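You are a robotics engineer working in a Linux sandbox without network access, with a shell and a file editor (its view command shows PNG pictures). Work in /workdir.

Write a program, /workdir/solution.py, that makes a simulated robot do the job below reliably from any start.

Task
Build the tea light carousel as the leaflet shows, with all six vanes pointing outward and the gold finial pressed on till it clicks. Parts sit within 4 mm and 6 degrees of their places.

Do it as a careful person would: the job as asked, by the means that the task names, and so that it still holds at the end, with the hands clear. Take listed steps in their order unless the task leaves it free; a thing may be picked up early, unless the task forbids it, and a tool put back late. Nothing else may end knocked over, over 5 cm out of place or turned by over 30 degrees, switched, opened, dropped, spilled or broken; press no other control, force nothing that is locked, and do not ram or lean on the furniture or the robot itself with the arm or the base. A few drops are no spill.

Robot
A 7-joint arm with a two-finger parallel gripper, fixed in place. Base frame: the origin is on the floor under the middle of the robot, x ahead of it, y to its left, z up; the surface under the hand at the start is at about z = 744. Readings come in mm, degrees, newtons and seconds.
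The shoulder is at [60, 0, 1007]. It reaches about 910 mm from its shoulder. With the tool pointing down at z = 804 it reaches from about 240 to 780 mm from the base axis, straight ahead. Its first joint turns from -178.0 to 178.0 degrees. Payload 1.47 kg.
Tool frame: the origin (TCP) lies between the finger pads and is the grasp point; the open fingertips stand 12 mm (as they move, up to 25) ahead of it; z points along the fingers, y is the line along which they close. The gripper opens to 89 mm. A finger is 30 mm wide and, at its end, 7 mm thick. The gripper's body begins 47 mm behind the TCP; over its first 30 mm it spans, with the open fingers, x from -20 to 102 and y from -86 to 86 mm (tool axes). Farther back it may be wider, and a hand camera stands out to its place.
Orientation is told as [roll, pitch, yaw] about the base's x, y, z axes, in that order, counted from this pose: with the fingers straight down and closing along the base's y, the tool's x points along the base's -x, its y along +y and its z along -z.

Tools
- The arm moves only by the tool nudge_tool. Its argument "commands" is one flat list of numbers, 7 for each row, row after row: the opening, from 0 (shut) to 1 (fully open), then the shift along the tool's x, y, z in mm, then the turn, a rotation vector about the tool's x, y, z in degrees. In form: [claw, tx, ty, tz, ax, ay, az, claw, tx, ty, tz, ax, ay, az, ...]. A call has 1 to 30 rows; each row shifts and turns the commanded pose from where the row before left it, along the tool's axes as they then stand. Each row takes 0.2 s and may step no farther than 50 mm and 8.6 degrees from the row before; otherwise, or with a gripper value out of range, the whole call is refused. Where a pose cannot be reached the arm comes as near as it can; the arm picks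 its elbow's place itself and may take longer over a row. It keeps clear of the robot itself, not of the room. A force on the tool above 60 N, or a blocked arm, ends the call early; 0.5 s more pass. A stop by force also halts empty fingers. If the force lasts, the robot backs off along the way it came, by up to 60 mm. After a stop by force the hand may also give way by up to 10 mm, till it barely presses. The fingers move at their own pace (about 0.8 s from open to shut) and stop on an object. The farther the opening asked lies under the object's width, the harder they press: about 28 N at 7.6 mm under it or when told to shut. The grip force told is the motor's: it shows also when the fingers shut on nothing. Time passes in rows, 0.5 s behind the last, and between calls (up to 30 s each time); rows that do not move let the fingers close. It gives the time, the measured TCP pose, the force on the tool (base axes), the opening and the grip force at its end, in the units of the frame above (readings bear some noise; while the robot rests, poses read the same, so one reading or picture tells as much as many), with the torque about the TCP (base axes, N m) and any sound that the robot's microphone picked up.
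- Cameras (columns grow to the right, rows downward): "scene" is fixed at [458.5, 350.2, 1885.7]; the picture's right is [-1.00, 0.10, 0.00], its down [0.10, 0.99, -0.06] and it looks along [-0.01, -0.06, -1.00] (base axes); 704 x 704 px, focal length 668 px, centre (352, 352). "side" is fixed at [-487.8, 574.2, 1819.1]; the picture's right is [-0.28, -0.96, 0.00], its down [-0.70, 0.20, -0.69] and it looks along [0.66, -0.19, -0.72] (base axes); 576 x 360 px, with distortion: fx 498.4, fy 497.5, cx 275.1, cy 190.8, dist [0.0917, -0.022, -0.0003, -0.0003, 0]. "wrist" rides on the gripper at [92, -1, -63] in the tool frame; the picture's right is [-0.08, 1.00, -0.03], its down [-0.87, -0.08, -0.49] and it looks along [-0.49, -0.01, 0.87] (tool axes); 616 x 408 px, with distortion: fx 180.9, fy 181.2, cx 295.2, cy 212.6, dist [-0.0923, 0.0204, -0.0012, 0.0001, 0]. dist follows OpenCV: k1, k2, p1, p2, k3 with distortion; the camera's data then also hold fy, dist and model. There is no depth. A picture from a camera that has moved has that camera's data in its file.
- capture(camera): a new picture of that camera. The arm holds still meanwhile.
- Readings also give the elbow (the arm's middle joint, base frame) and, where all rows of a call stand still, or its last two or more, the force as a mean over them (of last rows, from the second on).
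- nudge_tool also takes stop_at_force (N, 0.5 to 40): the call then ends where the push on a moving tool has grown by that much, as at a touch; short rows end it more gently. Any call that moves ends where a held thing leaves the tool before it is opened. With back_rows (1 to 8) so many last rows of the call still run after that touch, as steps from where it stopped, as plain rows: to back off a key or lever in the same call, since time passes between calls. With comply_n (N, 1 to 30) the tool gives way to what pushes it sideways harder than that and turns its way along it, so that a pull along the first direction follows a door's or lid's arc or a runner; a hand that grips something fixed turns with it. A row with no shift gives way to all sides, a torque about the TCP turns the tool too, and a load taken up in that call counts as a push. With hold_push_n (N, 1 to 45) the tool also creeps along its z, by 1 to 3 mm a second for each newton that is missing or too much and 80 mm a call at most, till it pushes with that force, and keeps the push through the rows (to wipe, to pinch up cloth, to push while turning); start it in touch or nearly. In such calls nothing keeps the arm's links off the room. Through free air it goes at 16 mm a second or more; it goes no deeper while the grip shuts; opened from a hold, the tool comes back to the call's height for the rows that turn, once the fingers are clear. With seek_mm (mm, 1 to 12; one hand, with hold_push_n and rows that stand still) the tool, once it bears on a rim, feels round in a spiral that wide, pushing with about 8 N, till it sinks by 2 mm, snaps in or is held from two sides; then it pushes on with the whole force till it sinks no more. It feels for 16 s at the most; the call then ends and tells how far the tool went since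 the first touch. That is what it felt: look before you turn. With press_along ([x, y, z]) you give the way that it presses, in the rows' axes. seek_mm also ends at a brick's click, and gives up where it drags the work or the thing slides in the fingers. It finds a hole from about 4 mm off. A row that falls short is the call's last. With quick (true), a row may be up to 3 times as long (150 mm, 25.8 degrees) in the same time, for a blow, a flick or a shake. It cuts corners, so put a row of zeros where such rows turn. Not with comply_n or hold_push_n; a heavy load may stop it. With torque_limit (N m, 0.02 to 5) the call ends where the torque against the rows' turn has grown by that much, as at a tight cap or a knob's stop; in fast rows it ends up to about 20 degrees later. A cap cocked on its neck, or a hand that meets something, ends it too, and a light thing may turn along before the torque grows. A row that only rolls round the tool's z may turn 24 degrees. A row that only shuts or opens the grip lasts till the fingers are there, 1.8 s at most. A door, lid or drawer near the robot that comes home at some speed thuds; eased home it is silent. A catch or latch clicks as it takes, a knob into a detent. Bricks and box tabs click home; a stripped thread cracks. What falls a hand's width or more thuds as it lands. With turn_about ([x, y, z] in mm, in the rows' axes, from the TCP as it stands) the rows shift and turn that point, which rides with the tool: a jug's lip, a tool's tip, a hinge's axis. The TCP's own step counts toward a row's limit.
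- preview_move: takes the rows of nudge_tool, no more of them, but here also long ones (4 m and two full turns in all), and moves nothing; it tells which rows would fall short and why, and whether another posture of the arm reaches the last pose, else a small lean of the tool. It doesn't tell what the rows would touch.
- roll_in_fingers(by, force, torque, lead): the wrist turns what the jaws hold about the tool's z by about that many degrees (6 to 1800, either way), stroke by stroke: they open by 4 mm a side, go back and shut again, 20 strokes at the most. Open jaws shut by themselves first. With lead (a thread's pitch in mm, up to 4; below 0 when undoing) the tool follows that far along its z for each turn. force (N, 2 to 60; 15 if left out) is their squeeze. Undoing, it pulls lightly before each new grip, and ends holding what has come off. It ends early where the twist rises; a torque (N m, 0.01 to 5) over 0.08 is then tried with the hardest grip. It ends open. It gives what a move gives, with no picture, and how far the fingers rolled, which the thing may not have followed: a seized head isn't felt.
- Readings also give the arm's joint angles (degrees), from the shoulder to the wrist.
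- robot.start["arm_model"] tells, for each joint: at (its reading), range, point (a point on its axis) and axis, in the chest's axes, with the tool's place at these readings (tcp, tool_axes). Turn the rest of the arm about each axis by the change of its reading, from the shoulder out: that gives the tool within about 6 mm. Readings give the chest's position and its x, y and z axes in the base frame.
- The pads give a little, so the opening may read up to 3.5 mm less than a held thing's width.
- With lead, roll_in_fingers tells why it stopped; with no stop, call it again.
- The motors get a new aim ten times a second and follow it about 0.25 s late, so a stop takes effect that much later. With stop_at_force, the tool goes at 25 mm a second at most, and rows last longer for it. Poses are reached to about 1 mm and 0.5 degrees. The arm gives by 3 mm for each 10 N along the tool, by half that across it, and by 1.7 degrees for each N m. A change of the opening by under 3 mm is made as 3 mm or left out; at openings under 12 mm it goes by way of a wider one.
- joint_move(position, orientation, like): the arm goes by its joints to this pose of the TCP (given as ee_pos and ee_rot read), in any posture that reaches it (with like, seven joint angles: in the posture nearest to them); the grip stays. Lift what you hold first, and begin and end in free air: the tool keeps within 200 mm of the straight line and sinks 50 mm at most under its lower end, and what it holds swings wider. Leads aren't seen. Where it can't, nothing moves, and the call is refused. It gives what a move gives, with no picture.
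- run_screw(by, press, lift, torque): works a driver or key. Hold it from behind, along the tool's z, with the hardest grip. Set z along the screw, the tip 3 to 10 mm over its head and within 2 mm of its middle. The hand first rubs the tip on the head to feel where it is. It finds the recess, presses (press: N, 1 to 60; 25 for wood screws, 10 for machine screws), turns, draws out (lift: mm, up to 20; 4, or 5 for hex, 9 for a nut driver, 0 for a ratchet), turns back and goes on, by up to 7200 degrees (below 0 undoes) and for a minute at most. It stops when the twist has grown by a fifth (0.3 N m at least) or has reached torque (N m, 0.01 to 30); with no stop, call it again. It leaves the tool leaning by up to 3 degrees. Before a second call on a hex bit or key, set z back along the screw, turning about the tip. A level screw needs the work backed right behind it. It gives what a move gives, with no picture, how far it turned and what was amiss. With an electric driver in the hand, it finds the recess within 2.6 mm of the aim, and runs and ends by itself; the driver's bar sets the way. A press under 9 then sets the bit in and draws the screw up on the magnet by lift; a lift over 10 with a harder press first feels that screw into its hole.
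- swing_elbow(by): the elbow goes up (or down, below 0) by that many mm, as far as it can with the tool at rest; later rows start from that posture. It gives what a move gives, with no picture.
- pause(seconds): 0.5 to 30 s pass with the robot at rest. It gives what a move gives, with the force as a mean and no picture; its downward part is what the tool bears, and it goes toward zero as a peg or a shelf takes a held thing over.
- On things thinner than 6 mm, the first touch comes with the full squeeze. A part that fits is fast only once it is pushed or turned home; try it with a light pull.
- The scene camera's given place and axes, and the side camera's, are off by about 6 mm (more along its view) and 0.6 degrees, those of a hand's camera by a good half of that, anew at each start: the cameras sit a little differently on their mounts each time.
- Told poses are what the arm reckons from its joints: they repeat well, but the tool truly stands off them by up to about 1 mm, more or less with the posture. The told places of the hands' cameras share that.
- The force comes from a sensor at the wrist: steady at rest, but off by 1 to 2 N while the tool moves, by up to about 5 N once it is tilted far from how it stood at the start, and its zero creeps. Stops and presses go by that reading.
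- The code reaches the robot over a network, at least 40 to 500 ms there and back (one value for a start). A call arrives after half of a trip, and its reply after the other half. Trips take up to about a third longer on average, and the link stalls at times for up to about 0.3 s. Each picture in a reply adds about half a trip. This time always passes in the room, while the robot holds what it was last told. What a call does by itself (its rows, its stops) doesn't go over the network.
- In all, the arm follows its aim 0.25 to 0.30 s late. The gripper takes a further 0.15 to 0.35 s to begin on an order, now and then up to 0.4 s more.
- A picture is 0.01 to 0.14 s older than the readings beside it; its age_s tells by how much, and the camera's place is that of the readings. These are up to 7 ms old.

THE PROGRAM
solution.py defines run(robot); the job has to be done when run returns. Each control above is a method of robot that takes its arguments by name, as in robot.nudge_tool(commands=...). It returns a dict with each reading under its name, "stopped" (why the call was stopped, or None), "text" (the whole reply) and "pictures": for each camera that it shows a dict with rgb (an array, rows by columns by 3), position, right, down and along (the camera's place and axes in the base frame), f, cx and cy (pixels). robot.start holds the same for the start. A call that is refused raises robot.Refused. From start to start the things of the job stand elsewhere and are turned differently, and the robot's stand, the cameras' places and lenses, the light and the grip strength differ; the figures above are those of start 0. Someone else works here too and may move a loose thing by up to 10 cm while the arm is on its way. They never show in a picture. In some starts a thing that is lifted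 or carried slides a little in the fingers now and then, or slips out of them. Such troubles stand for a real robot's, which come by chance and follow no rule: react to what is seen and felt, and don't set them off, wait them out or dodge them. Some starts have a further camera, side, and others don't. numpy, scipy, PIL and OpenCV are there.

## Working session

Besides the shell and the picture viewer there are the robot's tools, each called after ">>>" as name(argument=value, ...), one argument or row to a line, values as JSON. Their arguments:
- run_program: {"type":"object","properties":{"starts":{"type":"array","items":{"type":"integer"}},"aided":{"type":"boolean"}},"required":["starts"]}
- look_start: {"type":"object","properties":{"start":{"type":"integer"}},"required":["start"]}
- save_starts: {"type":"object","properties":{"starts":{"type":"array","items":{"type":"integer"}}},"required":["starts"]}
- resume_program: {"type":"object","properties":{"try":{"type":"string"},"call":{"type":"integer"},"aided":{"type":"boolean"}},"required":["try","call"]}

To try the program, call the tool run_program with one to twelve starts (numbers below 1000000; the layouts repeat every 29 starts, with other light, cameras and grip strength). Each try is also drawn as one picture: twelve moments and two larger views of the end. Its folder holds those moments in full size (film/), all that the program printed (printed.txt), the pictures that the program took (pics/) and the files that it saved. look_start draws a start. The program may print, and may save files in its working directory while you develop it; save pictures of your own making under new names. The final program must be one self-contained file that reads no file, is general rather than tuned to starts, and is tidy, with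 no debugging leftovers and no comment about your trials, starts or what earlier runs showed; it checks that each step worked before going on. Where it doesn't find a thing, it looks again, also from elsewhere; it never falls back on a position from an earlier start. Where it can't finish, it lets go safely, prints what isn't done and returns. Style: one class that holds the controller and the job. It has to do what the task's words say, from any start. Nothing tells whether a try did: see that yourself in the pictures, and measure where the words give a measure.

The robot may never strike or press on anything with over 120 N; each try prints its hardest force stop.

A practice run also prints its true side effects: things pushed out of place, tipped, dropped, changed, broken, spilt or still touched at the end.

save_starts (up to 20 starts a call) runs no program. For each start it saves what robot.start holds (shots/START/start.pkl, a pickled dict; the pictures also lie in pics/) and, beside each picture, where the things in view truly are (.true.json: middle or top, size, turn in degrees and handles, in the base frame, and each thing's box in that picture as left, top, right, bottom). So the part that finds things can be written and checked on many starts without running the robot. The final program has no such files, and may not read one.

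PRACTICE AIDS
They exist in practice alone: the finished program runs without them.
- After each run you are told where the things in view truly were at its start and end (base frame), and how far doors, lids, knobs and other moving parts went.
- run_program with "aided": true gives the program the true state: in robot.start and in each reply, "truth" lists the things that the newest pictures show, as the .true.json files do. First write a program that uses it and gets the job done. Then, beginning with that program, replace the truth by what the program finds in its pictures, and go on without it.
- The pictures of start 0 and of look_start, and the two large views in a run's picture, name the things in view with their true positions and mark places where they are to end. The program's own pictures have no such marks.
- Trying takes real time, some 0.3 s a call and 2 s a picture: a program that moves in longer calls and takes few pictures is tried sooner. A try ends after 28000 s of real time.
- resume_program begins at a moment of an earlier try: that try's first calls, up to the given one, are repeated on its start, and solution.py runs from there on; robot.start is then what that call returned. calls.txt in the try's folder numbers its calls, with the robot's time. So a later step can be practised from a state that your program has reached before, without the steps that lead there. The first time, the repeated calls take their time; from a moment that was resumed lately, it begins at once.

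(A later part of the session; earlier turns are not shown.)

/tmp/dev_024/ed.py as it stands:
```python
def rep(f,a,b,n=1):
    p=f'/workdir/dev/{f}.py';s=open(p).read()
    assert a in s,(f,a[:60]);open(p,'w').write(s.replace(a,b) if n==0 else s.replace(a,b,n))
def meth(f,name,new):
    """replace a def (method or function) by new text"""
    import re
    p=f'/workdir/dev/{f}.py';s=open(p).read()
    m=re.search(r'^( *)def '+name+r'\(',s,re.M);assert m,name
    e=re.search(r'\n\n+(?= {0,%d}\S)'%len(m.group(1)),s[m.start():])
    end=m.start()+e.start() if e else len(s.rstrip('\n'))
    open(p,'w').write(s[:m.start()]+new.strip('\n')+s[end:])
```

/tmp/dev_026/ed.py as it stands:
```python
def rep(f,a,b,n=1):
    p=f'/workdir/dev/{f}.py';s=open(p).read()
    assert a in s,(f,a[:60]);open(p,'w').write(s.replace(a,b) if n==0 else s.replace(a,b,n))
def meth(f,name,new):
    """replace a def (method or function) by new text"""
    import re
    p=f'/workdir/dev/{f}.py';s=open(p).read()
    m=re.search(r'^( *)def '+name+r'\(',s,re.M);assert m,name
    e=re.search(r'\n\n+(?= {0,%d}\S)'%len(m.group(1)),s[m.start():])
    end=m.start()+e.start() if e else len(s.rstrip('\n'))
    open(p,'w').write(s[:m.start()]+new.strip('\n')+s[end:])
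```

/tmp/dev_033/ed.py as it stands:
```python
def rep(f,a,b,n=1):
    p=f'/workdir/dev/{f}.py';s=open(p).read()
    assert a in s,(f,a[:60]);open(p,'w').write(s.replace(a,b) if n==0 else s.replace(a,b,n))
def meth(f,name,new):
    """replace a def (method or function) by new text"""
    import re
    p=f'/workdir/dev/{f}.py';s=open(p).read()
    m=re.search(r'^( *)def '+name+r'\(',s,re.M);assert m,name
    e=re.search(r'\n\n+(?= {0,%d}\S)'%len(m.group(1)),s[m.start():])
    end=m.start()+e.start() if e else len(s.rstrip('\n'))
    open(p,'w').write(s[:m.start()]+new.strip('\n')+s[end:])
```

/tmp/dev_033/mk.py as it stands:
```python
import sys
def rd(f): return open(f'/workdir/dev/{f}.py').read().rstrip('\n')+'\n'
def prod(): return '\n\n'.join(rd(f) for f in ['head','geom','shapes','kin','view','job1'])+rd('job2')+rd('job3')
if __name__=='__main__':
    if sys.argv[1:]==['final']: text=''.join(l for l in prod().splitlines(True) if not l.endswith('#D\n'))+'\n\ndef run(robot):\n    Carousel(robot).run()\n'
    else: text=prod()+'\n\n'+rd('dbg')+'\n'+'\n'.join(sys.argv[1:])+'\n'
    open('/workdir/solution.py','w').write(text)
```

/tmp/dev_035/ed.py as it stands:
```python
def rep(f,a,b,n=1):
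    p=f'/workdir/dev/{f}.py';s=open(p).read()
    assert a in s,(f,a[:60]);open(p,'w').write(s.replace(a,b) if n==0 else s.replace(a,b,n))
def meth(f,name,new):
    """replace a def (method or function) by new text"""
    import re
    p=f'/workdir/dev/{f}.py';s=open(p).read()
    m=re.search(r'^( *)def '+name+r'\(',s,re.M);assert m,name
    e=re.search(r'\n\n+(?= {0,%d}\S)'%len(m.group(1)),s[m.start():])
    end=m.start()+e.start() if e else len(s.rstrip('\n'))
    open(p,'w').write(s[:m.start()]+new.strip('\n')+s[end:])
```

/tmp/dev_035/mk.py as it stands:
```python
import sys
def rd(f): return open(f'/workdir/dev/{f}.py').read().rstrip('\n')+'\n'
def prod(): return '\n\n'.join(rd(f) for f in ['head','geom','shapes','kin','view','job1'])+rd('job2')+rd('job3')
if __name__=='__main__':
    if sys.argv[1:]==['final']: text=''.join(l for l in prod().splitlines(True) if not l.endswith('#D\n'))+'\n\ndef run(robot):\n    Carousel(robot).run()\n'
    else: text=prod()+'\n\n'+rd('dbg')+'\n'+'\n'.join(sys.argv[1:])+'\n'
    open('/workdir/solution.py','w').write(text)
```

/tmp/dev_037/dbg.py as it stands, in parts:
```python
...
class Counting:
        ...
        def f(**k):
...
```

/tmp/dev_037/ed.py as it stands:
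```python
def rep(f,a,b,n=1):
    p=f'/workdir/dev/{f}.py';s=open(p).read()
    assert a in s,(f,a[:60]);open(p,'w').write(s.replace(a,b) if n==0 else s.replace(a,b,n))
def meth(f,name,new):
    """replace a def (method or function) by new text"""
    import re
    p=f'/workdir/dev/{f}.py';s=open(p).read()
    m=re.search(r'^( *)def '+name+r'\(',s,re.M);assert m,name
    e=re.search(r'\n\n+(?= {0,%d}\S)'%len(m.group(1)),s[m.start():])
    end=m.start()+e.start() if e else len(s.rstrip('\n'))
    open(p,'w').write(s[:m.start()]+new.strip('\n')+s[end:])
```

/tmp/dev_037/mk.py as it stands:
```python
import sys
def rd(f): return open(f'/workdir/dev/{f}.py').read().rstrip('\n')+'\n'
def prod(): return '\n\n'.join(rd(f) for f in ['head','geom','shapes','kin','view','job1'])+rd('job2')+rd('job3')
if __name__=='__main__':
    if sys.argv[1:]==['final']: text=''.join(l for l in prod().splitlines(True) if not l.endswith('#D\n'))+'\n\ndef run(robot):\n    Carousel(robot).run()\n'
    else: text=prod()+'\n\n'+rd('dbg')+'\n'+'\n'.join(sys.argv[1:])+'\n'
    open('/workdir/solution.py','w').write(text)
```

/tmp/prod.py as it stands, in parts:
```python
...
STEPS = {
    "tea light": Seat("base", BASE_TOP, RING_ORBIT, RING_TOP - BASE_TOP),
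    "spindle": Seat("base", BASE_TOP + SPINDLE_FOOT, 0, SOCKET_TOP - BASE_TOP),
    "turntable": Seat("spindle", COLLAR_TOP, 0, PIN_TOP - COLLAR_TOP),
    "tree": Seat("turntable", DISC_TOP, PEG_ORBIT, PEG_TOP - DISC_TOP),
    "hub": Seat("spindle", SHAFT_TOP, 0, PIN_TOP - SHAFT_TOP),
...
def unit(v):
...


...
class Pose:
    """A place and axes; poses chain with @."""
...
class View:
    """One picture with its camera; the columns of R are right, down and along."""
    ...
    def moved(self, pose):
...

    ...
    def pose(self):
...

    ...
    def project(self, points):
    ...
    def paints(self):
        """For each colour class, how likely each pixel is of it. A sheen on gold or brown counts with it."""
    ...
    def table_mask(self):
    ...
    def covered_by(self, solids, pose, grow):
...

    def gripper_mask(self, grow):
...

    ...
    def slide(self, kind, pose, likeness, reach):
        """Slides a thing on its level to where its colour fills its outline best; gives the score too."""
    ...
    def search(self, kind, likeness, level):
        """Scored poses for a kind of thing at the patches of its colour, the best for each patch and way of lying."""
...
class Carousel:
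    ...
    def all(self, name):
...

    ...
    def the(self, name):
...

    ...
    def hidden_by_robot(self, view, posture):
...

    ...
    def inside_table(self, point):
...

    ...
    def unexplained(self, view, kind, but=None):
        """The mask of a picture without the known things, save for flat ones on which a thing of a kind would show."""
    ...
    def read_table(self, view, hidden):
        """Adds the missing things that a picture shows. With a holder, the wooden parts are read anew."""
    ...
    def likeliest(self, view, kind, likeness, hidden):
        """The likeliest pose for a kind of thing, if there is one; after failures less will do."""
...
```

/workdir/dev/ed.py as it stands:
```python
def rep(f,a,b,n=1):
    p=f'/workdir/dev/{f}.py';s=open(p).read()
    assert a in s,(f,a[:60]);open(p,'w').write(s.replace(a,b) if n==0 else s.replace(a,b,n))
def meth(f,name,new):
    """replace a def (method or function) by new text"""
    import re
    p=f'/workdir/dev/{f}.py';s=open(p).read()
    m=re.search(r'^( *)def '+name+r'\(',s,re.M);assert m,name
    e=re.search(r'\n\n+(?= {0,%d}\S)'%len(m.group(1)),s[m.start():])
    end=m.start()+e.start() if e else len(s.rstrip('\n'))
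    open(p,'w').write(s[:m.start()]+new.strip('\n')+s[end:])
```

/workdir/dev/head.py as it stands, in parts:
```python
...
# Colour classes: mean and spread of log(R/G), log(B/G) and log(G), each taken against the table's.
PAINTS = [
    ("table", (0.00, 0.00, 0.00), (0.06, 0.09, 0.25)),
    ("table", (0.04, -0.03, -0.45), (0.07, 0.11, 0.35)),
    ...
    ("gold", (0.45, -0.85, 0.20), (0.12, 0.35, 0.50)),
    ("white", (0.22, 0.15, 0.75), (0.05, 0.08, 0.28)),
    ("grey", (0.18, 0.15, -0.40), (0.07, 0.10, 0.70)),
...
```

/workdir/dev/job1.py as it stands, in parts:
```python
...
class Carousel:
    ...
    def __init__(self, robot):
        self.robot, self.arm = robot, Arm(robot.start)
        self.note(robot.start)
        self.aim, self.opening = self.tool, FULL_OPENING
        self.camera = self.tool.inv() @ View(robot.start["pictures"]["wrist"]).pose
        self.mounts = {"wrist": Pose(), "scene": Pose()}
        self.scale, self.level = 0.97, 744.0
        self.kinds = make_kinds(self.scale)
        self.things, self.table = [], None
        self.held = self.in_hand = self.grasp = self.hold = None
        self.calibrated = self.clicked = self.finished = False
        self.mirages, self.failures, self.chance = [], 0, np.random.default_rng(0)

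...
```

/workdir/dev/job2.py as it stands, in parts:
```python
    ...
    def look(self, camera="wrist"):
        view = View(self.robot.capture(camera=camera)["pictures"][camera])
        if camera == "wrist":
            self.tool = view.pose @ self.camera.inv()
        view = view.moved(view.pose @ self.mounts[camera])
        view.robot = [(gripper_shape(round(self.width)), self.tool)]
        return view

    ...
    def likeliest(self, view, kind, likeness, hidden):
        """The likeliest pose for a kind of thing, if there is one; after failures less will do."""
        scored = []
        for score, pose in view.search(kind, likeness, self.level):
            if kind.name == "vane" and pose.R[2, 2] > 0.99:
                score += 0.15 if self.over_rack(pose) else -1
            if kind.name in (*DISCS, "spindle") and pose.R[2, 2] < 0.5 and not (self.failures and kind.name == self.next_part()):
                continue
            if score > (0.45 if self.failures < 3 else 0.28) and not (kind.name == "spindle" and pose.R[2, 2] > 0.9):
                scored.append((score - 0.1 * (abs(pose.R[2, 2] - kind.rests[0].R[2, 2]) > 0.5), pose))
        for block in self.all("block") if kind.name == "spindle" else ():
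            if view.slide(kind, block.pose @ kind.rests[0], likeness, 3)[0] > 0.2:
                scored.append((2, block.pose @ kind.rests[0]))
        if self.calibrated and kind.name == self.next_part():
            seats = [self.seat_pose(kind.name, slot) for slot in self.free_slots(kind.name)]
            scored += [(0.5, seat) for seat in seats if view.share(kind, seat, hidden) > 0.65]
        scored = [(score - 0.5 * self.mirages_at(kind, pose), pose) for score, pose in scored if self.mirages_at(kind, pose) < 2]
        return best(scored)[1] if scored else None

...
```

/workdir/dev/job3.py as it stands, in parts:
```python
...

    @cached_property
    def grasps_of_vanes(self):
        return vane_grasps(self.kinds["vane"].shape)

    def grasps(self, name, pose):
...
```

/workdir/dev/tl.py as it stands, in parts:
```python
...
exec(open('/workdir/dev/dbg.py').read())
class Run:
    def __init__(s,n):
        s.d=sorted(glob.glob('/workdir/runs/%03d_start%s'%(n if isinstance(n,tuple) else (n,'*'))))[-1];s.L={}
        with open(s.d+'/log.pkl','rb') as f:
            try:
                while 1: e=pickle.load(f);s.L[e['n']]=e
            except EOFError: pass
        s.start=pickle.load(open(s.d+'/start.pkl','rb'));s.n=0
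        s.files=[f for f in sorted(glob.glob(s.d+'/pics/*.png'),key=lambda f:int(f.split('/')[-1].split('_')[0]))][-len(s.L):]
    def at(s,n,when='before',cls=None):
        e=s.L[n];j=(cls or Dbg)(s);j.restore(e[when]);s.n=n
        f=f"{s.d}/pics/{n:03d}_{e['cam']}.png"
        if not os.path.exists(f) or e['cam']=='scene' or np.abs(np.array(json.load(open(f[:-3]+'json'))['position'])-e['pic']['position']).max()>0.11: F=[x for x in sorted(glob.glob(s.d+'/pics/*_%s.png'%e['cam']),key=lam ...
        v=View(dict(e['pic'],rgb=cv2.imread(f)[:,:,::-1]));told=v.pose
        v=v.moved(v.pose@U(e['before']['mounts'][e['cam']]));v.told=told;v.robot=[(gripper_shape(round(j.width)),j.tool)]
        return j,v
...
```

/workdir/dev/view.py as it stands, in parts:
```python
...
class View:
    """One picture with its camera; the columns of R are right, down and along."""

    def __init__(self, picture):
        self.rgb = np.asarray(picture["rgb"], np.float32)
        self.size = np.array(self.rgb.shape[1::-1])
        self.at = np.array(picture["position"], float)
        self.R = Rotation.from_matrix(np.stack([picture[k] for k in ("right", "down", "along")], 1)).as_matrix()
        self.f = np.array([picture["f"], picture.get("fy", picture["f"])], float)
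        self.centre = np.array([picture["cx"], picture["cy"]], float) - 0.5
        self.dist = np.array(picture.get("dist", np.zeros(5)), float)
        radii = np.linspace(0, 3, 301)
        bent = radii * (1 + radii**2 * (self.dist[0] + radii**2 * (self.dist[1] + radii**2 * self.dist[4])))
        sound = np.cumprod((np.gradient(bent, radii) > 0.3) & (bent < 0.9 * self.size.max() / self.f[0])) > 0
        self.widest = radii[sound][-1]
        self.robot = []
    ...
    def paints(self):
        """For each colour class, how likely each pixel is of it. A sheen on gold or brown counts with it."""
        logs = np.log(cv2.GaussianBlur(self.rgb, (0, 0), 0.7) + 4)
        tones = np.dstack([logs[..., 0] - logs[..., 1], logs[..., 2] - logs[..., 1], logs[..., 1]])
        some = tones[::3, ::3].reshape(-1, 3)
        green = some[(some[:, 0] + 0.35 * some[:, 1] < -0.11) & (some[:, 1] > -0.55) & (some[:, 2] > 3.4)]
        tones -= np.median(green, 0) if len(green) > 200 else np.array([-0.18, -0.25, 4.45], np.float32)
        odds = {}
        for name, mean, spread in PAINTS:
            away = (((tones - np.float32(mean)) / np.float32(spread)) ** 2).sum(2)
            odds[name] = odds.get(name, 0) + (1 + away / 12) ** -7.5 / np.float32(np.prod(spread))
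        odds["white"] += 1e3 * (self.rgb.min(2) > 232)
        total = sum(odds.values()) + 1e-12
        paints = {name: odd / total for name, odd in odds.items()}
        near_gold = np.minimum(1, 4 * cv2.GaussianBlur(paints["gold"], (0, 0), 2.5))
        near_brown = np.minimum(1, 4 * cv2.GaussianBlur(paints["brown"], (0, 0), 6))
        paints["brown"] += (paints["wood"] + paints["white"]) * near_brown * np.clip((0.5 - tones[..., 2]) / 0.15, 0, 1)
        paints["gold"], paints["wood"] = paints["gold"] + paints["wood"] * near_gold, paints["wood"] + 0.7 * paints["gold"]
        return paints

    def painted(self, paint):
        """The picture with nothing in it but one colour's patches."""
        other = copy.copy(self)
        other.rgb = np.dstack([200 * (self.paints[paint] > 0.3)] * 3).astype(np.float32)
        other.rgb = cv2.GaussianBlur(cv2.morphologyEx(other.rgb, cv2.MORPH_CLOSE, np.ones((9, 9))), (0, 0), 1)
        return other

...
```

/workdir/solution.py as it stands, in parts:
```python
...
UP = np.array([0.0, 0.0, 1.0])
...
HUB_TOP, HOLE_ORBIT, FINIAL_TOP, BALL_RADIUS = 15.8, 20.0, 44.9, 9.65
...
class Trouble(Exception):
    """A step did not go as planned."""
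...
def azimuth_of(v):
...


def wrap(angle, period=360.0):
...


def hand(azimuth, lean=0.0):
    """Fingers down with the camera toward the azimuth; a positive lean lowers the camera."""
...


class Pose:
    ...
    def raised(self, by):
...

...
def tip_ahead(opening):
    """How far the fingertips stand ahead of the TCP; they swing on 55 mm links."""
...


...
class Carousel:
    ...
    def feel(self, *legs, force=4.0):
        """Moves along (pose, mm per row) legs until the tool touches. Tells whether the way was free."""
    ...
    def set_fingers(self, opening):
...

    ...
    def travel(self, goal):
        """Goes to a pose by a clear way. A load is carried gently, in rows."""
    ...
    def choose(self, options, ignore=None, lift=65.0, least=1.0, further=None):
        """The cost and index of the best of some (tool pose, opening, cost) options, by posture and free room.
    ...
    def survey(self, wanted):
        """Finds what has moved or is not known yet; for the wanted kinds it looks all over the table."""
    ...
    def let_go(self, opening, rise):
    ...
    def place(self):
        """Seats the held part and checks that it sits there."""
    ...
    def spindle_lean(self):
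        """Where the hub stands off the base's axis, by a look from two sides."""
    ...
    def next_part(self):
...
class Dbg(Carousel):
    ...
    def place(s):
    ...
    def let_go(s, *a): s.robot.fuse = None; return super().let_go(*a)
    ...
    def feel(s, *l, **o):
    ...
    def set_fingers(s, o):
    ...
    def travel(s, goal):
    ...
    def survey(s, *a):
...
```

View /workdir/v/a.png

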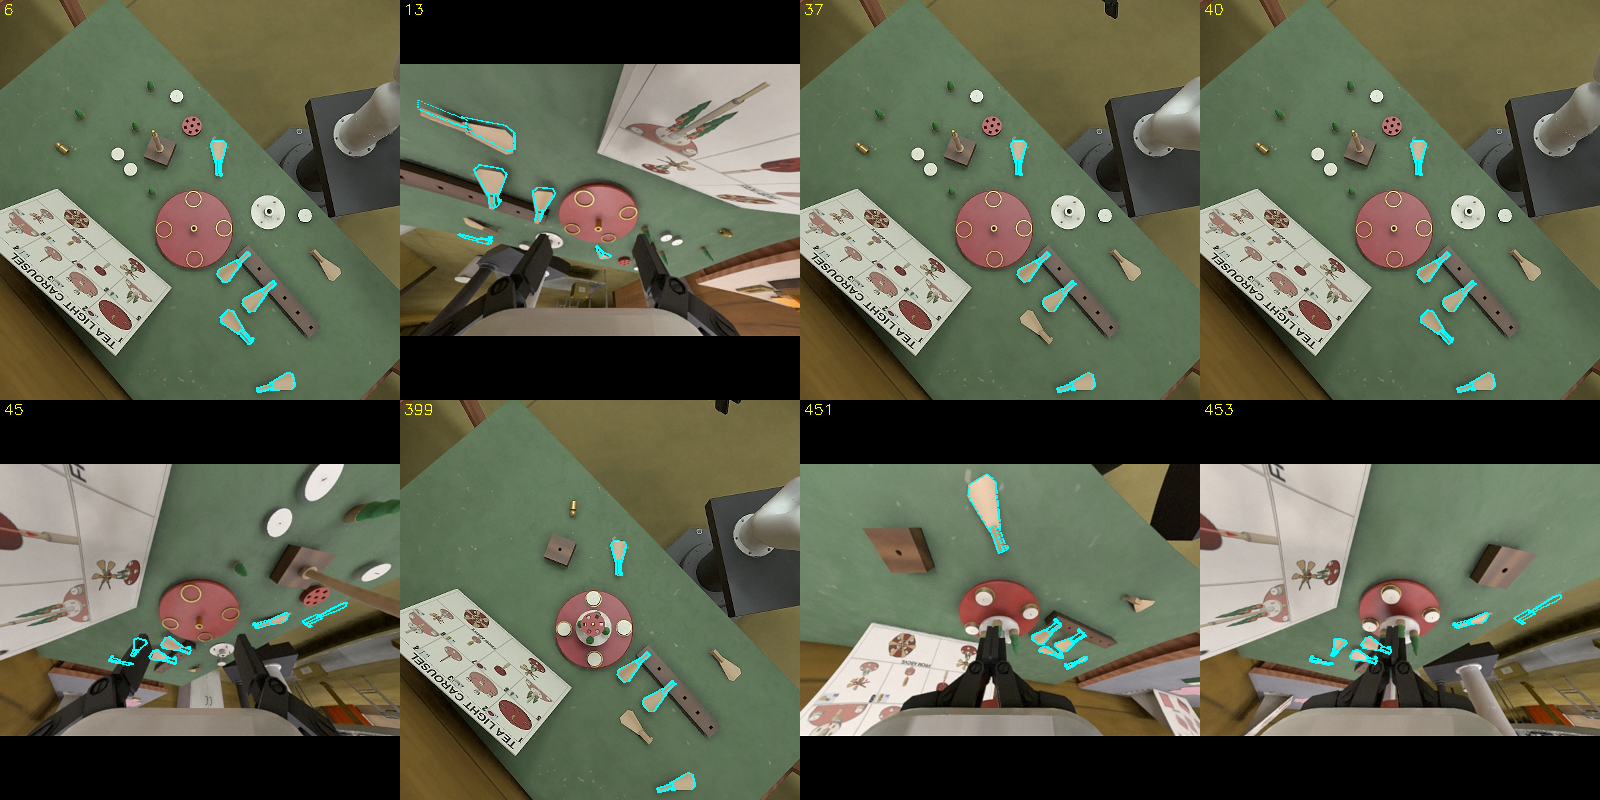

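```bash
cd /workdir; cat > /tmp/a4.py <<'E'
def tones(v):
    logs = np.log(cv2.GaussianBlur(v.rgb, (0, 0), 0.7) + 4)
    t = np.dstack([logs[..., 0] - logs[..., 1], logs[..., 2] - logs[..., 1], logs[..., 1]])
    some = t[::3, ::3].reshape(-1, 3)
    green = some[(some[:, 0] + 0.35 * some[:, 1] < -0.11) & (some[:, 1] > -0.55) & (some[:, 2] > 3.4)]
    return t-np.median(green,0),np.median(green,0)
rows=[]
for d in sorted(glob.glob('/workdir/runs/02[2-9]_*')+glob.glob('/workdir/runs/03[4578]_*')):
    r,s=map(int,d.split('/')[-1].split('_start'));R=Run((r,s))
    ns=[n for n,e in R.L.items() if e['by']=='overviews' and e['cam']=='scene']
    if any(x[1]==s for x in rows): continue
    n=ns[0];j,v=R.at(n,'after');T,g=tones(v);out=[]
    for name in ('vane','tea light','turntable','rack','leaflet'):
        m=np.zeros(T.shape[:2],bool)
        for t in j.all(name): m|=v.covered_by(t.kind.shape.solids,t.pose,0)
        m=cv2.erode(m.astype(np.uint8),np.ones((5,5)))>0
        out.append((np.median(T[m],0),v.paints[j.kinds[name].paint][m].mean()) if m.any() else (np.zeros(3),0))
    rows.append((out[0][1],s,g,out))
rows.sort(key=lambda x:x[0])
for p,s,g,out in rows[:10]+rows[30:33]: print(s,g,*['%s %.2f |'%(a,b) for a,b in out[:4]])
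print(len(rows))
pickle.dump(rows,open('/tmp/rows.pkl','wb'))
E
dev/x "exec(open('/tmp/a4.py').read())"
```

```text
101 [-0.24 -0.34  4.57] [0.37 0.06 0.47] 0.58 | [0.21 0.24 0.83] 0.94 | [0.22 0.26 0.8 ] 0.89 | [ 0.39  0.2  -0.15] 0.92 |
118 [-0.2  -0.37  4.55] [0.47 0.01 0.49] 0.68 | [0.28 0.25 0.74] 0.91 | [0.27 0.27 0.74] 0.87 | [ 0.58  0.14 -0.38] 0.72 |
67 [-0.25 -0.3   4.59] [ 0.44 -0.01  0.47] 0.79 | [0.3  0.2  0.73] 0.89 | [0.3  0.23 0.68] 0.85 | [ 0.55 -0.08 -0.37] 0.93 |
89 [-0.24 -0.38  4.53] [ 0.45 -0.02  0.47] 0.80 | [0.26 0.19 0.87] 0.94 | [0.26 0.21 0.73] 0.89 | [ 0.6   0.06 -0.46] 0.84 |
11 [-0.14 -0.29  4.41] [ 0.41 -0.01  0.47] 0.82 | [0.21 0.22 0.95] 0.95 | [0.22 0.22 0.81] 0.91 | [ 0.48  0.12 -0.27] 0.93 |
13 [-0.15 -0.39  4.59] [ 0.36 -0.01  0.45] 0.84 | [0.2  0.2  0.82] 0.94 | [0.21 0.22 0.68] 0.89 | [ 0.45  0.11 -0.62] 0.69 |
76 [-0.11 -0.26  4.43] [0.37 0.   0.53] 0.86 | [0.22 0.19 0.89] 0.96 | [0.22 0.21 0.81] 0.93 | [ 0.48  0.05 -0.22] 0.90 |
17 [-0.22 -0.3   4.53] [ 0.45 -0.06  0.45] 0.87 | [0.31 0.26 0.72] 0.86 | [0.3  0.28 0.6 ] 0.77 | [ 0.56  0.07 -0.44] 0.88 |
68 [-0.13 -0.39  4.32] [0.35 0.01 0.75] 0.88 | [0.2  0.2  1.04] 0.95 | [0.2  0.21 0.89] 0.92 | [ 0.47  0.02 -0.16] 0.91 |
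71 [-0.14 -0.25  4.42] [ 0.28 -0.09  0.75] 0.89 | [0.15 0.11 1.05] 0.88 | [0.16 0.14 0.97] 0.89 | [ 0.4   0.01 -0.41] 0.65 |
96 [-0.23 -0.25  4.37] [ 0.44 -0.06  0.68] 0.96 | [0.29 0.13 1.01] 0.90 | [0.28 0.15 0.88] 0.89 | [ 0.53  0.01 -0.12] 0.86 |
43 [-0.18 -0.21  4.38] [ 0.39 -0.05  0.63] 0.96 | [0.26 0.16 0.93] 0.96 | [0.25 0.17 0.83] 0.92 | [ 0.49  0.01 -0.22] 0.91 |
9 [-0.02 -0.3   4.44] [ 0.3  -0.12  0.65] 0.97 | [0.17 0.12 0.94] 0.89 | [0.17 0.12 0.83] 0.88 | [0.35 0.01 0.05] 0.91 |
73
```

```bash
cd /workdir; cat > /tmp/a5.py <<'E'
exec(open('/tmp/a4.py').read().split('rows=[]')[0])
R=Run((38,101));j,v=R.at(599,'after');print([round(j.inside_table(t.middle)) for n in (453,611,659,45) for t in R.at(n,'after')[0].all('vane')[-1:]])
rows={};N=('vane','tea light','turntable','rack','base','hub','tree','finial','block')
for d in sorted(glob.glob('/workdir/runs/02[2-9]_*')+glob.glob('/workdir/runs/03[4578]_*'))[::-1]:
    r,s=map(int,d.split('/')[-1].split('_start'))
    if s in rows: continue
    R=Run((r,s));v0=View(R.start['pictures']['scene']);T,g=tones(v0);w=np.median(T[(v0.paints['white']>0.5)&v0.table_mask()&(v0.rgb.max(2)<245)],0)
    acc={}
    sc=[n for n,e in R.L.items() if e['by']=='overviews' and e['cam']=='scene'][:1]
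    for n in sc+[n for n,e in R.L.items() if e['by']=='approach']:
        j,v=R.at(n,'after');T,g=tones(v)
        for t in j.things if n in sc else [min(j.things,key=lambda t:np.linalg.norm(t.middle-j.tool([0,0,70])))]:
            if t.name not in N: continue
            m=v.covered_by([x for x in t.kind.shape.solids if x.paint==t.kind.paint],t.pose,0)&~v.gripper_mask(3)
            m=cv2.erode(m.astype(np.uint8),np.ones((5,5)))>0
            if m.sum()>5: acc.setdefault((R.L[n]['cam'],t.name),[]).append(np.median(T[m],0))
    rows[s]=(w,{k:np.median(a,0) for k,a in acc.items()})
pickle.dump(rows,open('/tmp/rows.pkl','wb'))
W=np.array([w for w,_ in rows.values()]);print(len(W),W.mean(0),W.std(0))
for cam in ('scene','wrist'):
    for name in N:
        X=np.array([[w,a[cam,name]] for w,a in rows.values() if (cam,name) in a])
        if len(X)<10: continue
        sl=[np.polyfit(X[:,0,i],X[:,1,i],1)[0] for i in range(3)]
        print(cam,name,len(X),'mean',X[:,1].mean(0),'sd',X[:,1].std(0)*10,'after',(X[:,1]-X[:,0]).std(0)*10,'slope',np.array(sl))
E
dev/x "exec(open('/tmp/a5.py').read())"
```

```text
[5, 3, 5, 11]
73 [0.23 0.14 0.75] [0.04 0.06 0.1 ]
scene vane 73 mean [ 0.38 -0.09  0.59] sd [0.44 0.63 0.93] after [0.18 0.39 0.63] slope [1.16 0.86 0.74]
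scene tea light 73 mean [0.22 0.13 0.9 ] sd [0.45 0.55 0.93] after [0.23 0.17 0.52] slope [1.12 0.89 0.81]
scene turntable 73 mean [0.22 0.16 0.81] sd [0.35 0.53 0.96] after [0.07 0.14 0.54] slope [0.97 0.89 0.82]
scene rack 72 mean [ 0.47  0.01 -0.2 ] sd [0.65 0.67 1.53] after [0.45 0.55 1.41] slope [1.42 0.72 0.68]
scene base 73 mean [ 0.99  0.18 -0.25] sd [2.02 1.1  2.42] after [1.86 0.92 2.43] slope [2.97 1.04 0.48]
scene hub 73 mean [ 0.96  0.16 -0.24] sd [1.62 1.1  1.9 ] after [1.5 1.  1.9] slope [1.94 0.83 0.51]
scene tree 73 mean [-0.52 -0.5   0.03] sd [0.6  0.85 1.97] after [0.66 0.77 1.54] slope [0.21 0.7  1.27]
scene finial 70 mean [ 0.4  -0.52  0.41] sd [0.71 1.25 1.78] after [0.53 1.3  1.61] slope [1.42 0.29 0.84]
scene block 72 mean [ 0.46  0.   -0.24] sd [0.69 0.69 1.41] after [0.5  0.7  1.42] slope [1.39 0.47 0.48]
wrist vane 63 mean [ 0.38 -0.1   0.53] sd [0.49 0.66 1.28] after [0.37 0.49 1.02] slope [0.94 0.8  0.84]
wrist tea light 69 mean [0.24 0.12 0.72] sd [0.35 0.53 1.03] after [0.23 0.28 0.78] slope [0.8  0.79 0.72]
wrist turntable 62 mean [0.23 0.14 0.73] sd [0.35 0.53 1.07] after [0.21 0.29 0.91] slope [0.82 0.77 0.65]
wrist rack 10 mean [ 0.41  0.03 -0.11] sd [0.49 0.59 1.13] after [0.49 0.45 0.88] slope [0.58 0.76 0.75]
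wrist hub 65 mean [ 1.06  0.12 -0.58] sd [1.91 1.24 2.47] after [1.9  1.22 2.46] slope [0.57 0.56 0.53]
wrist tree 59 mean [-0.43 -0.52 -0.32] sd [0.56 0.95 1.49] after [0.53 0.86 1.33] slope [0.62 0.74 0.74]
wrist finial 61 mean [ 0.45 -0.64  0.07] sd [0.54 1.43 1.25] after [0.38 1.25 1.22] slope [1.13 1.18 0.54]
```

```bash
cd /workdir; cat > /tmp/e5.py <<'E'
exec(open('/workdir/dev/ed.py').read())
rep('view','''    """One picture with its camera; the columns of R are right, down and along."""

    def __init__(self, picture):
        self.rgb = np.asarray(picture["rgb"], np.float32)
''','''    """One picture with its camera; the columns of R are right, down and along.

    tint is how far the colours of all things, taken against the table's, are from the usual ones."""

    def __init__(self, picture, tint=0.0):
        self.rgb, self.tint = np.asarray(picture["rgb"], np.float32), tint
''')
rep('view','''    @cached_property
    def paints(self):
        """For each colour class, how likely each pixel is of it. A sheen on gold or brown counts with it."""
        logs''','''    @cached_property
    def tones(self):
        """Each pixel's colour, taken against the table's."""
        logs''')
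rep('view','''        tones -= np.median(green, 0) if len(green) > 200 else np.array([-0.18, -0.25, 4.45], np.float32)
        odds = {}
        for name, mean, spread in PAINTS:
            away = (((tones - np.float32(mean)) / np.float32(spread)) ** 2).sum(2)
''','''        return tones - (np.median(green, 0) if len(green) > 200 else np.float32([-0.18, -0.25, 4.45]))

    @cached_property
    def paints(self):
        """For each colour class, how likely each pixel is of it. A sheen on gold or brown counts with it."""
        tones, odds = self.tones, {}
        for name, mean, spread in PAINTS:
            mean = np.float32(mean) + np.float32(0 if name == "table" else self.tint)
            away = (((tones - mean) / np.float32(spread)) ** 2).sum(2)
''')
rep('view','''    def painted(self, paint):
''','''    def measure_tint(self):
        """The tint, as the leaflet and the other white things show it."""
        white = self.tones[(self.paints["white"] > 0.5) & self.table_mask() & (self.rgb.max(2) < 245)]
        return 0.85 * (np.median(white, 0) - WHITE) if len(white) > 200 else 0.0

    def painted(self, paint):
''')
rep('head','''PAINTS = [
''','''WHITE = (0.22, 0.15, 0.75)
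PAINTS = [
''')
rep('head','("white", (0.22, 0.15, 0.75),','("white", WHITE,')
rep('job1','''        self.mounts = {"wrist": Pose(), "scene": Pose()}
''','''        self.mounts = {"wrist": Pose(), "scene": Pose()}
        self.tint = View(robot.start["pictures"]["scene"]).measure_tint()
''')
rep('job2','["pictures"][camera])','["pictures"][camera], self.tint)')
rep('job2','''        for score, pose in view.search(kind, likeness, self.level):
''','''        for score, pose in view.search(kind, likeness, self.level):
            if kind.name in STEPS and self.inside_table(pose(kind.shape.middle)) < 15:
                score -= 0.3
''')
rep('job2','''"""The likeliest pose for a kind of thing, if there is one; after failures less will do."""''','''"""The likeliest pose for a kind of thing, if there is one; after failures less will do.

        A find at the table's edge may be the floor, so it counts less."""''')
rep('tl',"v=View(dict(e['pic'],rgb=cv2.imread(f)[:,:,::-1]))","v=View(dict(e['pic'],rgb=cv2.imread(f)[:,:,::-1]),j.tint)")
rep('tl',"class Run:","_mt=View.measure_tint;_tc={}\ndef _m(s):\n    k=s.rgb[::50,::50].tobytes()\n    if k not in _tc: _tc[k]=_mt(s)\n    return _tc[k]*float(os.environ.get('TINT',1))\nView.measure_tint=_m\nclass Run:")
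E
python3 /tmp/e5.py; cat > /tmp/a6.py <<'E'
# first scene picture: lowest accepted score per kind and best false score
seen=set();lo={};fa={}
for d in sorted(glob.glob('/workdir/runs/02[2-9]_*')+glob.glob('/workdir/runs/03[4578]_*'))[::-1]:
    r,s=map(int,d.split('/')[-1].split('_start'))
    if s in seen: continue
    seen.add(s);R=Run((r,s));ns=[n for n,e in R.L.items() if e['by']=='overviews' and e['cam']=='scene' and len(e['before']['things'])==1]
    if not ns: continue
    j,v=R.at(ns[0],'before',cls=Carousel);j.table=R.L[ns[0]]['after']['table'];hidden=j.hidden_by_robot(v,j.joints);j.read_table(v,hidden)
    for k in j.kinds.values():
        if k.name=='base': continue
        P=v.paints[k.paint]*~hidden*(True if k.name in ("leaflet","spindle") else v.table_mask())
        sc=[v.slide(k,t.pose,P,3)[0] for t in j.all(k.name)]+[0]*(k.count-len(j.all(k.name)))
        lo.setdefault(k.name,[]).append((round(min(sc),2),s))
        fa.setdefault(k.name,[]).append((round(max([x for x,_ in v.search(k,P*j.unexplained(v,k),j.level)],default=0),2),s))
for k in lo: print(k,'mean %.2f'%np.mean([x for x,_ in lo[k]]),sorted(lo[k])[:4],'false',sorted(fa[k])[-3:])
E
(TINT=0 dev/x "Carousel.restore=Dbg.restore;exec(open('/tmp/a6.py').read())" > /tmp/o0 2>&1 & dev/x "Carousel.restore=Dbg.restore;exec(open('/tmp/a6.py').read())" > /tmp/o1 2>&1; wait); cat /tmp/o0; echo; cat /tmp/o1
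```

```text
Still running in the background as job /tmp/bash_jobs.1000/61185243dbf0 (pid 13092).
```

```bash
cat /tmp/bash_jobs.1000/61185243dbf0/stdout | cut -c1-200; cat /tmp/bash_jobs.1000/61185243dbf0/stderr | tail -5
```

```text
leaflet mean 0.67 [(0, 38), (0.48, 33), (0.5, 117), (0.51, 103)] false [(0.44, 38), (0.46, 15), (0.51, 119)]
rack mean 0.81 [(0, 75), (0.51, 71), (0.54, 42), (0.59, 13)] false [(0.2, 9), (0.29, 38), (0.43, 75)]
block mean 0.84 [(0.67, 75), (0.74, 45), (0.75, 63), (0.76, 38)] false [(0.25, 9), (0.3, 101), (0.4, 38)]
turntable mean 0.82 [(0.67, 77), (0.73, 17), (0.74, 16), (0.74, 67)] false [(0, 119), (0, 120), (0.22, 17)]
hub mean 0.85 [(0, 17), (0, 46), (0, 75), (0, 104)] false [(0.71, 46), (0.72, 75), (0.82, 104)]
spindle mean 0.60 [(0, 101), (0.26, 89), (0.29, 13), (0.31, 17)] false [(0.64, 71), (0.68, 65), (0.74, 31)]
vane mean 0.70 [(0, 97), (0, 101), (0.47, 118), (0.53, 13)] false [(0.4, 11), (0.44, 101), (0.47, 97)]
tea light mean 0.79 [(0, 16), (0.56, 14), (0.64, 31), (0.68, 77)] false [(0.55, 102), (0.67, 77), (0.68, 117)]
tree mean 0.82 [(0.69, 97), (0.7, 94), (0.71, 92), (0.72, 13)] false [(0, 118), (0, 119), (0, 120)]
finial mean 0.82 [(0, 11), (0.46, 32), (0.52, 76), (0.54, 101)] false [(0.12, 44), (0.14, 104), (0.41, 11)]

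leaflet mean 0.70 [(0.53, 103), (0.54, 117), (0.56, 31), (0.56, 77)] false [(0.38, 30), (0.48, 119), (0.5, 15)]
rack mean 0.83 [(0.53, 71), (0.55, 42), (0.56, 100), (0.62, 13)] false [(0, 120), (0.09, 44), (0.11, 9)]
block mean 0.85 [(0.8, 32), (0.82, 9), (0.82, 36), (0.82, 37)] false [(0.09, 37), (0.12, 9), (0.12, 70)]
turntable mean 0.84 [(0.76, 77), (0.77, 35), (0.78, 74), (0.81, 9)] false [(0, 119), (0, 120), (0.26, 17)]
hub mean 0.87 [(0, 17), (0, 46), (0, 75), (0.64, 104)] false [(0.66, 17), (0.69, 46), (0.73, 75)]
spindle mean 0.64 [(0.36, 101), (0.37, 58), (0.37, 88), (0.43, 74)] false [(0.65, 71), (0.67, 65), (0.77, 31)]
vane mean 0.74 [(0, 97), (0.62, 13), (0.63, 70), (0.65, 71)] false [(0.25, 70), (0.4, 35), (0.48, 97)]
tea light mean 0.83 [(0.61, 14), (0.65, 31), (0.69, 16), (0.73, 9)] false [(0.54, 102), (0.68, 77), (0.7, 117)]
tree mean 0.82 [(0.7, 94), (0.7, 97), (0.71, 92), (0.73, 13)] false [(0, 118), (0, 119), (0, 120)]
finial mean 0.83 [(0, 35), (0.52, 71), (0.58, 32), (0.59, 88)] false [(0, 120), (0.11, 61), (0.32, 35)]
```

```bash
cd /workdir; dev/x "
ims=[]
for s,name in ((17,'hub'),(46,'hub'),(75,'hub'),(35,'finial'),(97,'vane')):
    d=sorted(glob.glob('/workdir/runs/02[2-9]_start%d'%s)+glob.glob('/workdir/runs/03[4578]_start%d'%s))[-1];r=int(d.split('/')[-1][:3]);R=Run((r,s))
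    n=[n for n,e in R.L.items() if e['by']=='overviews' and e['cam']=='scene' and len(e['before']['things'])==1][0]
    j,v=R.at(n,'after');j2,_=R.at(min(k for k,e in R.L.items() if e['by']=='approach'))
    t=min(j2.all(name),key=lambda t:v.share(t.kind,t.pose,np.zeros((704,704),bool)));c=v.project(t.middle)
    w=copy.copy(v);w.rgb=lab(v)[:,:,::-1].astype(np.float32);m=v.covered_by(t.kind.shape.solids,t.pose,0)
    print(s,v.tint,np.median(v.tones[m],0)-v.tint,j.hidden_by_robot(v,j.joints)[m].mean())
    ims.append(np.vstack([overlay(v,[],c,45,220),overlay(w,[],c,45,220)]))
cv2.imwrite('v/a.png',np.hstack(ims))"
```

```text
17 [ 0.06  0.11 -0.12] [ 1.01  0.04 -0.5 ] 0.06220546654099906
46 [ 0.04 -0.02  0.08] [ 0.77  0.11 -0.05] 0.0
75 [ 0.07  0.07 -0.01] [ 0.92  0.2  -0.16] 0.9279493269992082
35 [ 0.   -0.06 -0.04] [ 0.35 -0.29  0.14] 0.0
97 [ 0.01 -0.04 -0.15] [ 0.35 -0.06  0.44] 0.0
```

View /workdir/v/a.png

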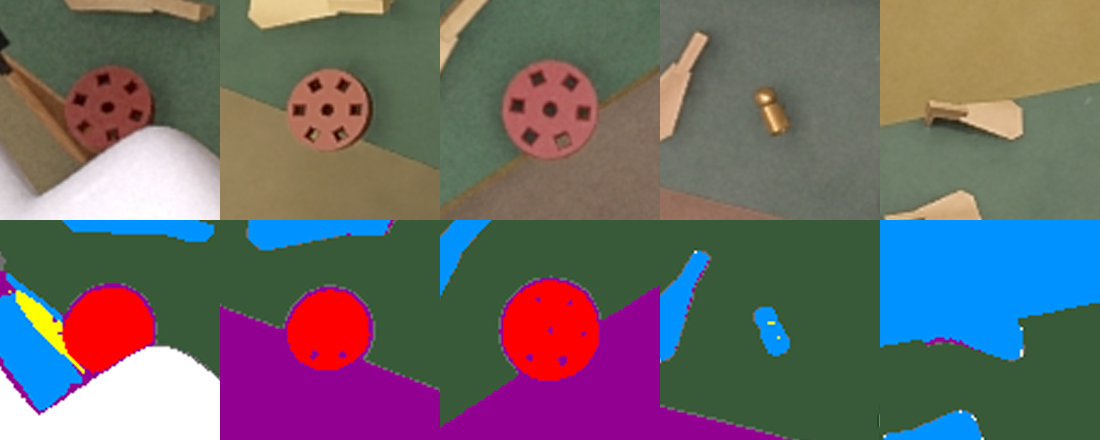

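```bash
cd /workdir; cat > /tmp/e6.py <<'E'
exec(open('/workdir/dev/ed.py').read())
rep('job2','''            if kind.name in STEPS and self.inside_table(pose(kind.shape.middle)) < 15:
                score -= 0.3
''','''            if kind.name in STEPS and unit(view.at - pose.p)[2] < 0.7 and self.inside_table(pose(kind.shape.middle)) < 20:
                score -= 0.3
''')
rep('job2',"A find at the table's edge may be the floor, so it counts less.","What is seen from a low angle at the table's edge may be the floor, so it counts less.")
rep('view','''near_gold = np.minimum(1, 4 * cv2.GaussianBlur(paints["gold"], (0, 0), 2.5))''','''near_gold = np.clip(4 * cv2.GaussianBlur(paints["gold"], (0, 0), 2.5), 0.65, 1)''')
rep('view','A sheen on gold or brown counts with it.','Gold and wood count partly as each other,\n        and a sheen on brown counts with it.')
E
python3 /tmp/e6.py; cat > /tmp/a7.py <<'E'
seen=set();out=[]
for d in sorted(glob.glob('/workdir/runs/02[2-9]_*')+glob.glob('/workdir/runs/03[4578]_*'))[::-1]:
    r,s=map(int,d.split('/')[-1].split('_start'))
    if s in seen: continue
    seen.add(s)
    if s%2!=int(os.environ['H']): continue
    R=Run((r,s));a=min(k for k,e in R.L.items() if e['by']=='approach');j2,_=R.at(a);t=j2.the('finial');k=t.kind
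    for n in [n for n,e in R.L.items() if e['by']=='overviews' and e['cam']=='scene' and n<a][-1:]+[n for n,e in R.L.items() if e['by']=='calibrate' and e['cam']=='wrist'][::3]:
        j,v=R.at(n,'after');cam=R.L[n]['cam'];hidden=j.hidden_by_robot(v,j.joints) if cam=='scene' else v.gripper_mask(3);P=v.paints['gold']*~hidden*v.table_mask()
        j2.calibrated=False;f=j2.likeliest(v,k,P*j2.unexplained(v,k),hidden)
        if f: print('false',s,n,cam,f.p,t.pose.p,round(j2.inside_table(f.p)))
        if cam=='scene': out.append((round(v.slide(k,t.pose,P,3)[0],2),s))
print(sorted(out)[:6])
E
(H=0 dev/x "exec(open('/tmp/a7.py').read())" > /tmp/o0 2>&1 & H=1 dev/x "exec(open('/tmp/a7.py').read())" > /tmp/o1 2>&1; wait); cat /tmp/o0 /tmp/o1
```

```text
false 98 16 wrist [ 582.56 -314.65  743.73] [ 332.97 -136.24  743.73] 315
false 100 7 wrist [486.5  487.7  756.29] [808.65 363.34 756.29] 337
false 60 4 wrist [434.55  94.99 754.61] [ 392.22 -491.97  754.61] 206
false 60 10 wrist [ 523.68 -287.48  754.61] [ 392.22 -491.97  754.61] 281
false 60 16 wrist [ 565.17 -274.09  754.61] [ 392.22 -491.97  754.61] 323
false 42 7 wrist [490.26 496.52 756.7 ] [809.65 364.17 756.7 ] 347
false 30 12 wrist [ 490.33 -110.82  751.29] [281.85 -39.23 751.29] 241
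[(0.0, 32), (0.0, 38), (0.0, 90), (0.0, 98), (0.01, 14), (0.03, 18)]
false 77 12 wrist [424.43 361.68 758.1 ] [ 482.05 -241.1   758.1 ] 233
false 71 6 wrist [485.98 494.6  757.04] [806.68 364.01 757.04] 342
false 69 18 wrist [ 577.69 -312.21  744.44] [ 333.63 -135.9   744.44] 309
false 37 5 wrist [570.   169.2  741.44] [531.49 -63.46 741.44] 266
false 37 11 wrist [563.29 204.4  741.44] [531.49 -63.46 741.44] 282
false 37 17 wrist [547.98 195.56 741.44] [531.49 -63.46 741.44] 264
false 61 5 wrist [468.83 252.54 740.96] [552.8  136.11 740.96] 174
false 61 11 wrist [475.97 289.34 740.96] [552.8  136.11 740.96] 207
false 29 19 wrist [ 669.86 -145.57  753.98] [ 618.18 -101.88  753.98] 88
false 19 11 wrist [427.28 361.27 758.69] [ 481.22 -236.55  758.69] 230
false 19 17 wrist [442.85 367.36 758.69] [ 481.22 -236.55  758.69] 247
false 13 7 wrist [683.47 222.21 756.83] [808.24 362.63 756.83] 282
false 13 13 wrist [690.04 252.23 756.83] [808.24 362.63 756.83] 308
false 13 19 wrist [719.57 279.87 756.83] [808.24 362.63 756.83] 333
[(0.0, 11), (0.0, 65), (0.0, 69), (0.0, 119), (0.02, 61), (0.08, 9)]
```

```bash
cd /workdir; cat > /tmp/a7.py <<'E'
if os.environ['H']=='0': exec(compile(mk.rd('view').replace('0.65, 1)','0.0, 1)'),'v','exec'))
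seen=set();out=[];fal=[];N=0
for d in sorted(glob.glob('/workdir/runs/02[5-9]_*')+glob.glob('/workdir/runs/03[4578]_*')+glob.glob('/workdir/runs/02[2-4]_start11'))[::-1]:
    r,s=map(int,d.split('/')[-1].split('_start'))
    if s in seen: continue
    seen.add(s)
    R=Run((r,s));a=min(k for k,e in R.L.items() if e['by']=='approach');j2,_=R.at(a);t=j2.the('finial');k=t.kind
    for n in [n for n,e in R.L.items() if e['by']=='overviews' and e['cam']=='scene' and len(e['before']['things'])==1][:1]+[n for n,e in R.L.items() if e['by']=='calibrate' and e['cam']=='wrist'][::3]:
        j,v=R.at(n,'before');cam=R.L[n]['cam']
        if cam=='wrist': v=v.moved(v.told@j2.mounts['wrist'])
        hidden=j.hidden_by_robot(v,j.joints) if cam=='scene' else v.gripper_mask(3);P=v.paints['gold']*~hidden*v.table_mask()
        j2.calibrated=False;L=P*j2.unexplained(v,k);f=j2.likeliest(v,k,L,hidden);N+=1
        if f: fal.append((s,cam[0],round(v.slide(k,f,L,0)[0],2),min(j2.things,key=lambda x:np.linalg.norm(v.project(x.pose(x.kind.shape.edges[:,0]))-v.project(f(k.shape.middle)),axis=1).min()).name))
        if cam=='scene': out.append((round(v.slide(k,t.pose,P,3)[0],2),s))
print(sorted(out)[:6]);print(N,fal)
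E
(H=0 dev/x "exec(open('/tmp/a7.py').read())" > /tmp/o0 2>&1 & H=1 dev/x "exec(open('/tmp/a7.py').read())" > /tmp/o1 2>&1; wait); cat /tmp/o0 /tmp/o1
```

```text
[(0.33, 35), (0.53, 71), (0.59, 88), (0.68, 43), (0.68, 76), (0.69, 44)]
232 [(98, 'w', 0.45, 'block'), (37, 'w', 0.47, 'block'), (37, 'w', 0.52, 'block'), (37, 'w', 0.6, 'block'), (61, 'w', 0.47, 'block'), (61, 'w', 0.49, 'block'), (60, 'w', 0.51, 'vane'), (60, 'w', 0.52, 'block'), (60, 'w', 0.57, 'block')]
[(0.59, 35), (0.68, 71), (0.68, 88), (0.73, 43), (0.74, 76), (0.75, 44)]
232 [(98, 'w', 0.45, 'block'), (100, 'w', 0.46, 'base'), (77, 'w', 0.47, 'rack'), (77, 'w', 0.45, 'rack'), (71, 'w', 0.46, 'vane'), (37, 'w', 0.47, 'block'), (37, 'w', 0.49, 'block'), (37, 'w', 0.6, 'block'), (61, 'w', 0.47, 'block'), (61, 'w', 0.47, 'block'), (60, 'w', 0.51, 'vane'), (60, 'w', 0.5, 'block'), (60, 'w', 0.57, 'block'), (42, 'w', 0.47, 'base')]
```

```bash
cd /workdir; sed -i 's/(0, 0), 2.5), 0.65, 1)/(0, 0), 2.5), 0.6, 1)/' dev/view.py; dev/x "
for d in sorted(glob.glob('/workdir/runs/03[4578]_*')):
    r,s=map(int,d.split('/')[-1].split('_start'));R=Run((r,s));ns=[n for n,e in R.L.items() if e['by']=='spindle_lean']
    if len(ns)<4: continue
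    j,_=R.at(ns[1],'after');j2,_=R.at(ns[3],'after');self=j
    off,off2=[(x.the('hub').pose.p-x.the('base').pose.p)*[1,1,0] for x in (j,j2)]
    finial=j.the('finial');width=2*BALL_RADIUS*j.scale+1
    ball = [*self.the('base').pose.p[:2], finial.pose.p[2] + (FINIAL_TOP - BALL_RADIUS) * self.scale]
    W=list(product(range(0, 360, 15), (0, 10, -10)))
    options = [(Pose(ball, hand(azimuth_of(off) + 90 + turned, lean)) @ Pose((5 - tip_ahead(width)) * UP), width + 18,abs(wrap(turned, 180)) / 5 + abs(lean) / 5) for turned, lean in W]
    i=self.choose(options, finial, least=4)[1]
    print(s,W[i],'%.1f>%.1f'%(np.linalg.norm(off),np.linalg.norm(off2)),'t%.1f'%np.linalg.norm(j2.the('hub').pose.R[:2,2]*57.3),end='; ')
"
```

```text
72 (180, 0) 2.8>0.1 t0.3; 73 (180, 0) 3.2>2.4 t0.8; 74 (0, 0) 3.5>0.7 t0.1; 76 (180, 0) 1.9>0.6 t0.1; 77 (180, 0) 2.9>2.0 t0.5; 87 (0, 0) 1.7>0.2 t0.1; 90 (180, 0) 3.0>0.2 t0.2; 92 (180, 0) 2.7>2.2 t0.5; 74 (0, 0) 2.3>0.9 t0.3; 76 (180, 0) 2.2>0.6 t0.2; 88 (180, 0) 3.5>1.8 t0.5; 91 (0, 0) 3.5>2.7 t0.7; 93 (180, 0) 3.3>0.4 t0.1; 94 (180, 0) 2.7>1.7 t0.4; 95 (0, 0) 2.8>0.3 t0.2; 96 (0, 0) 3.0>1.0 t0.4; 97 (0, 0) 1.7>1.5 t0.3; 98 (180, 0) 2.8>0.6 t0.0; 99 (180, 0) 2.8>0.6 t0.3; 101 (180, 0) 3.4>0.7 t0.2; 102 (180, 0) 3.2>2.5 t1.0; 103 (0, 0) 2.7>1.0 t0.4; 104 (0, 0) 2.0>1.2 t0.2; 105 (0, 0) 2.4>0.4 t0.2; 106 (0, 0) 2.8>0.5 t0.2; 116 (0, 0) 3.3>0.4 t0.3; 117 (180, 0) 3.0>0.4 t0.2; 118 (0, 0) 2.9>0.4 t0.1; 119 (0, 0) 3.3>0.2 t0.3; 120 (0, 0) 3.0>2.6 t0.5; 
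```

```bash
cd /workdir; cat > /tmp/e7.py <<'E'
exec(open('/workdir/dev/ed.py').read())
meth('job3','straighten','''
    def straighten(self, off):
        """Closes the fingers loosely round the finial's ball, a little beyond the base's axis, to right the spindle."""
        finial, width = self.the("finial"), 2 * BALL_RADIUS * self.scale + 1
        ball = [*self.the("base").pose.p[:2], finial.pose.p[2] + (FINIAL_TOP - BALL_RADIUS) * self.scale] - off / 4
        options = [(Pose(ball, hand(azimuth_of(off) + 90 + turned, lean)) @ Pose((5 - tip_ahead(width)) * UP), width + 18,
                    abs(wrap(turned, 180)) / 5 + abs(lean) / 5) for turned, lean in product(range(0, 360, 15), (0, 10, -10))]
        index = self.choose(options, finial, least=4)[1]
        if index is None:
            raise Trouble("the finial cannot be reached")
        pose, self.opening, _ = options[index]
        self.travel(pose.raised(45))
        if not self.feel((pose.raised(20), 5), (pose, 2.5), force=3):
            raise Trouble("the fingers met something on their way to the finial")
        for opening in (width + 8, width + 4, width):
            self.set_fingers(opening)
        self.let_go(width + 10, 45)
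''')
meth('job3','finish','''
    def finish(self):
        """Rights the spindle, which the first vanes tip in its socket, and looks whether all parts are still in place."""
        leans = [self.spindle_lean()]
        while np.linalg.norm(leans[-1]) > 1 + 0.5 * len(leans):
            if len(leans) > 3:
                raise Trouble("the spindle still leans")
            self.straighten(sum(leans))
            leans.append(self.spindle_lean())
        self.survey([])
        self.finished = not self.next_part()
''')
E
python3 /tmp/e7.py; python3 dev/mk.py && python3 -c "import ast;ast.parse(open('solution.py').read())"
```

```text
(no output)
```

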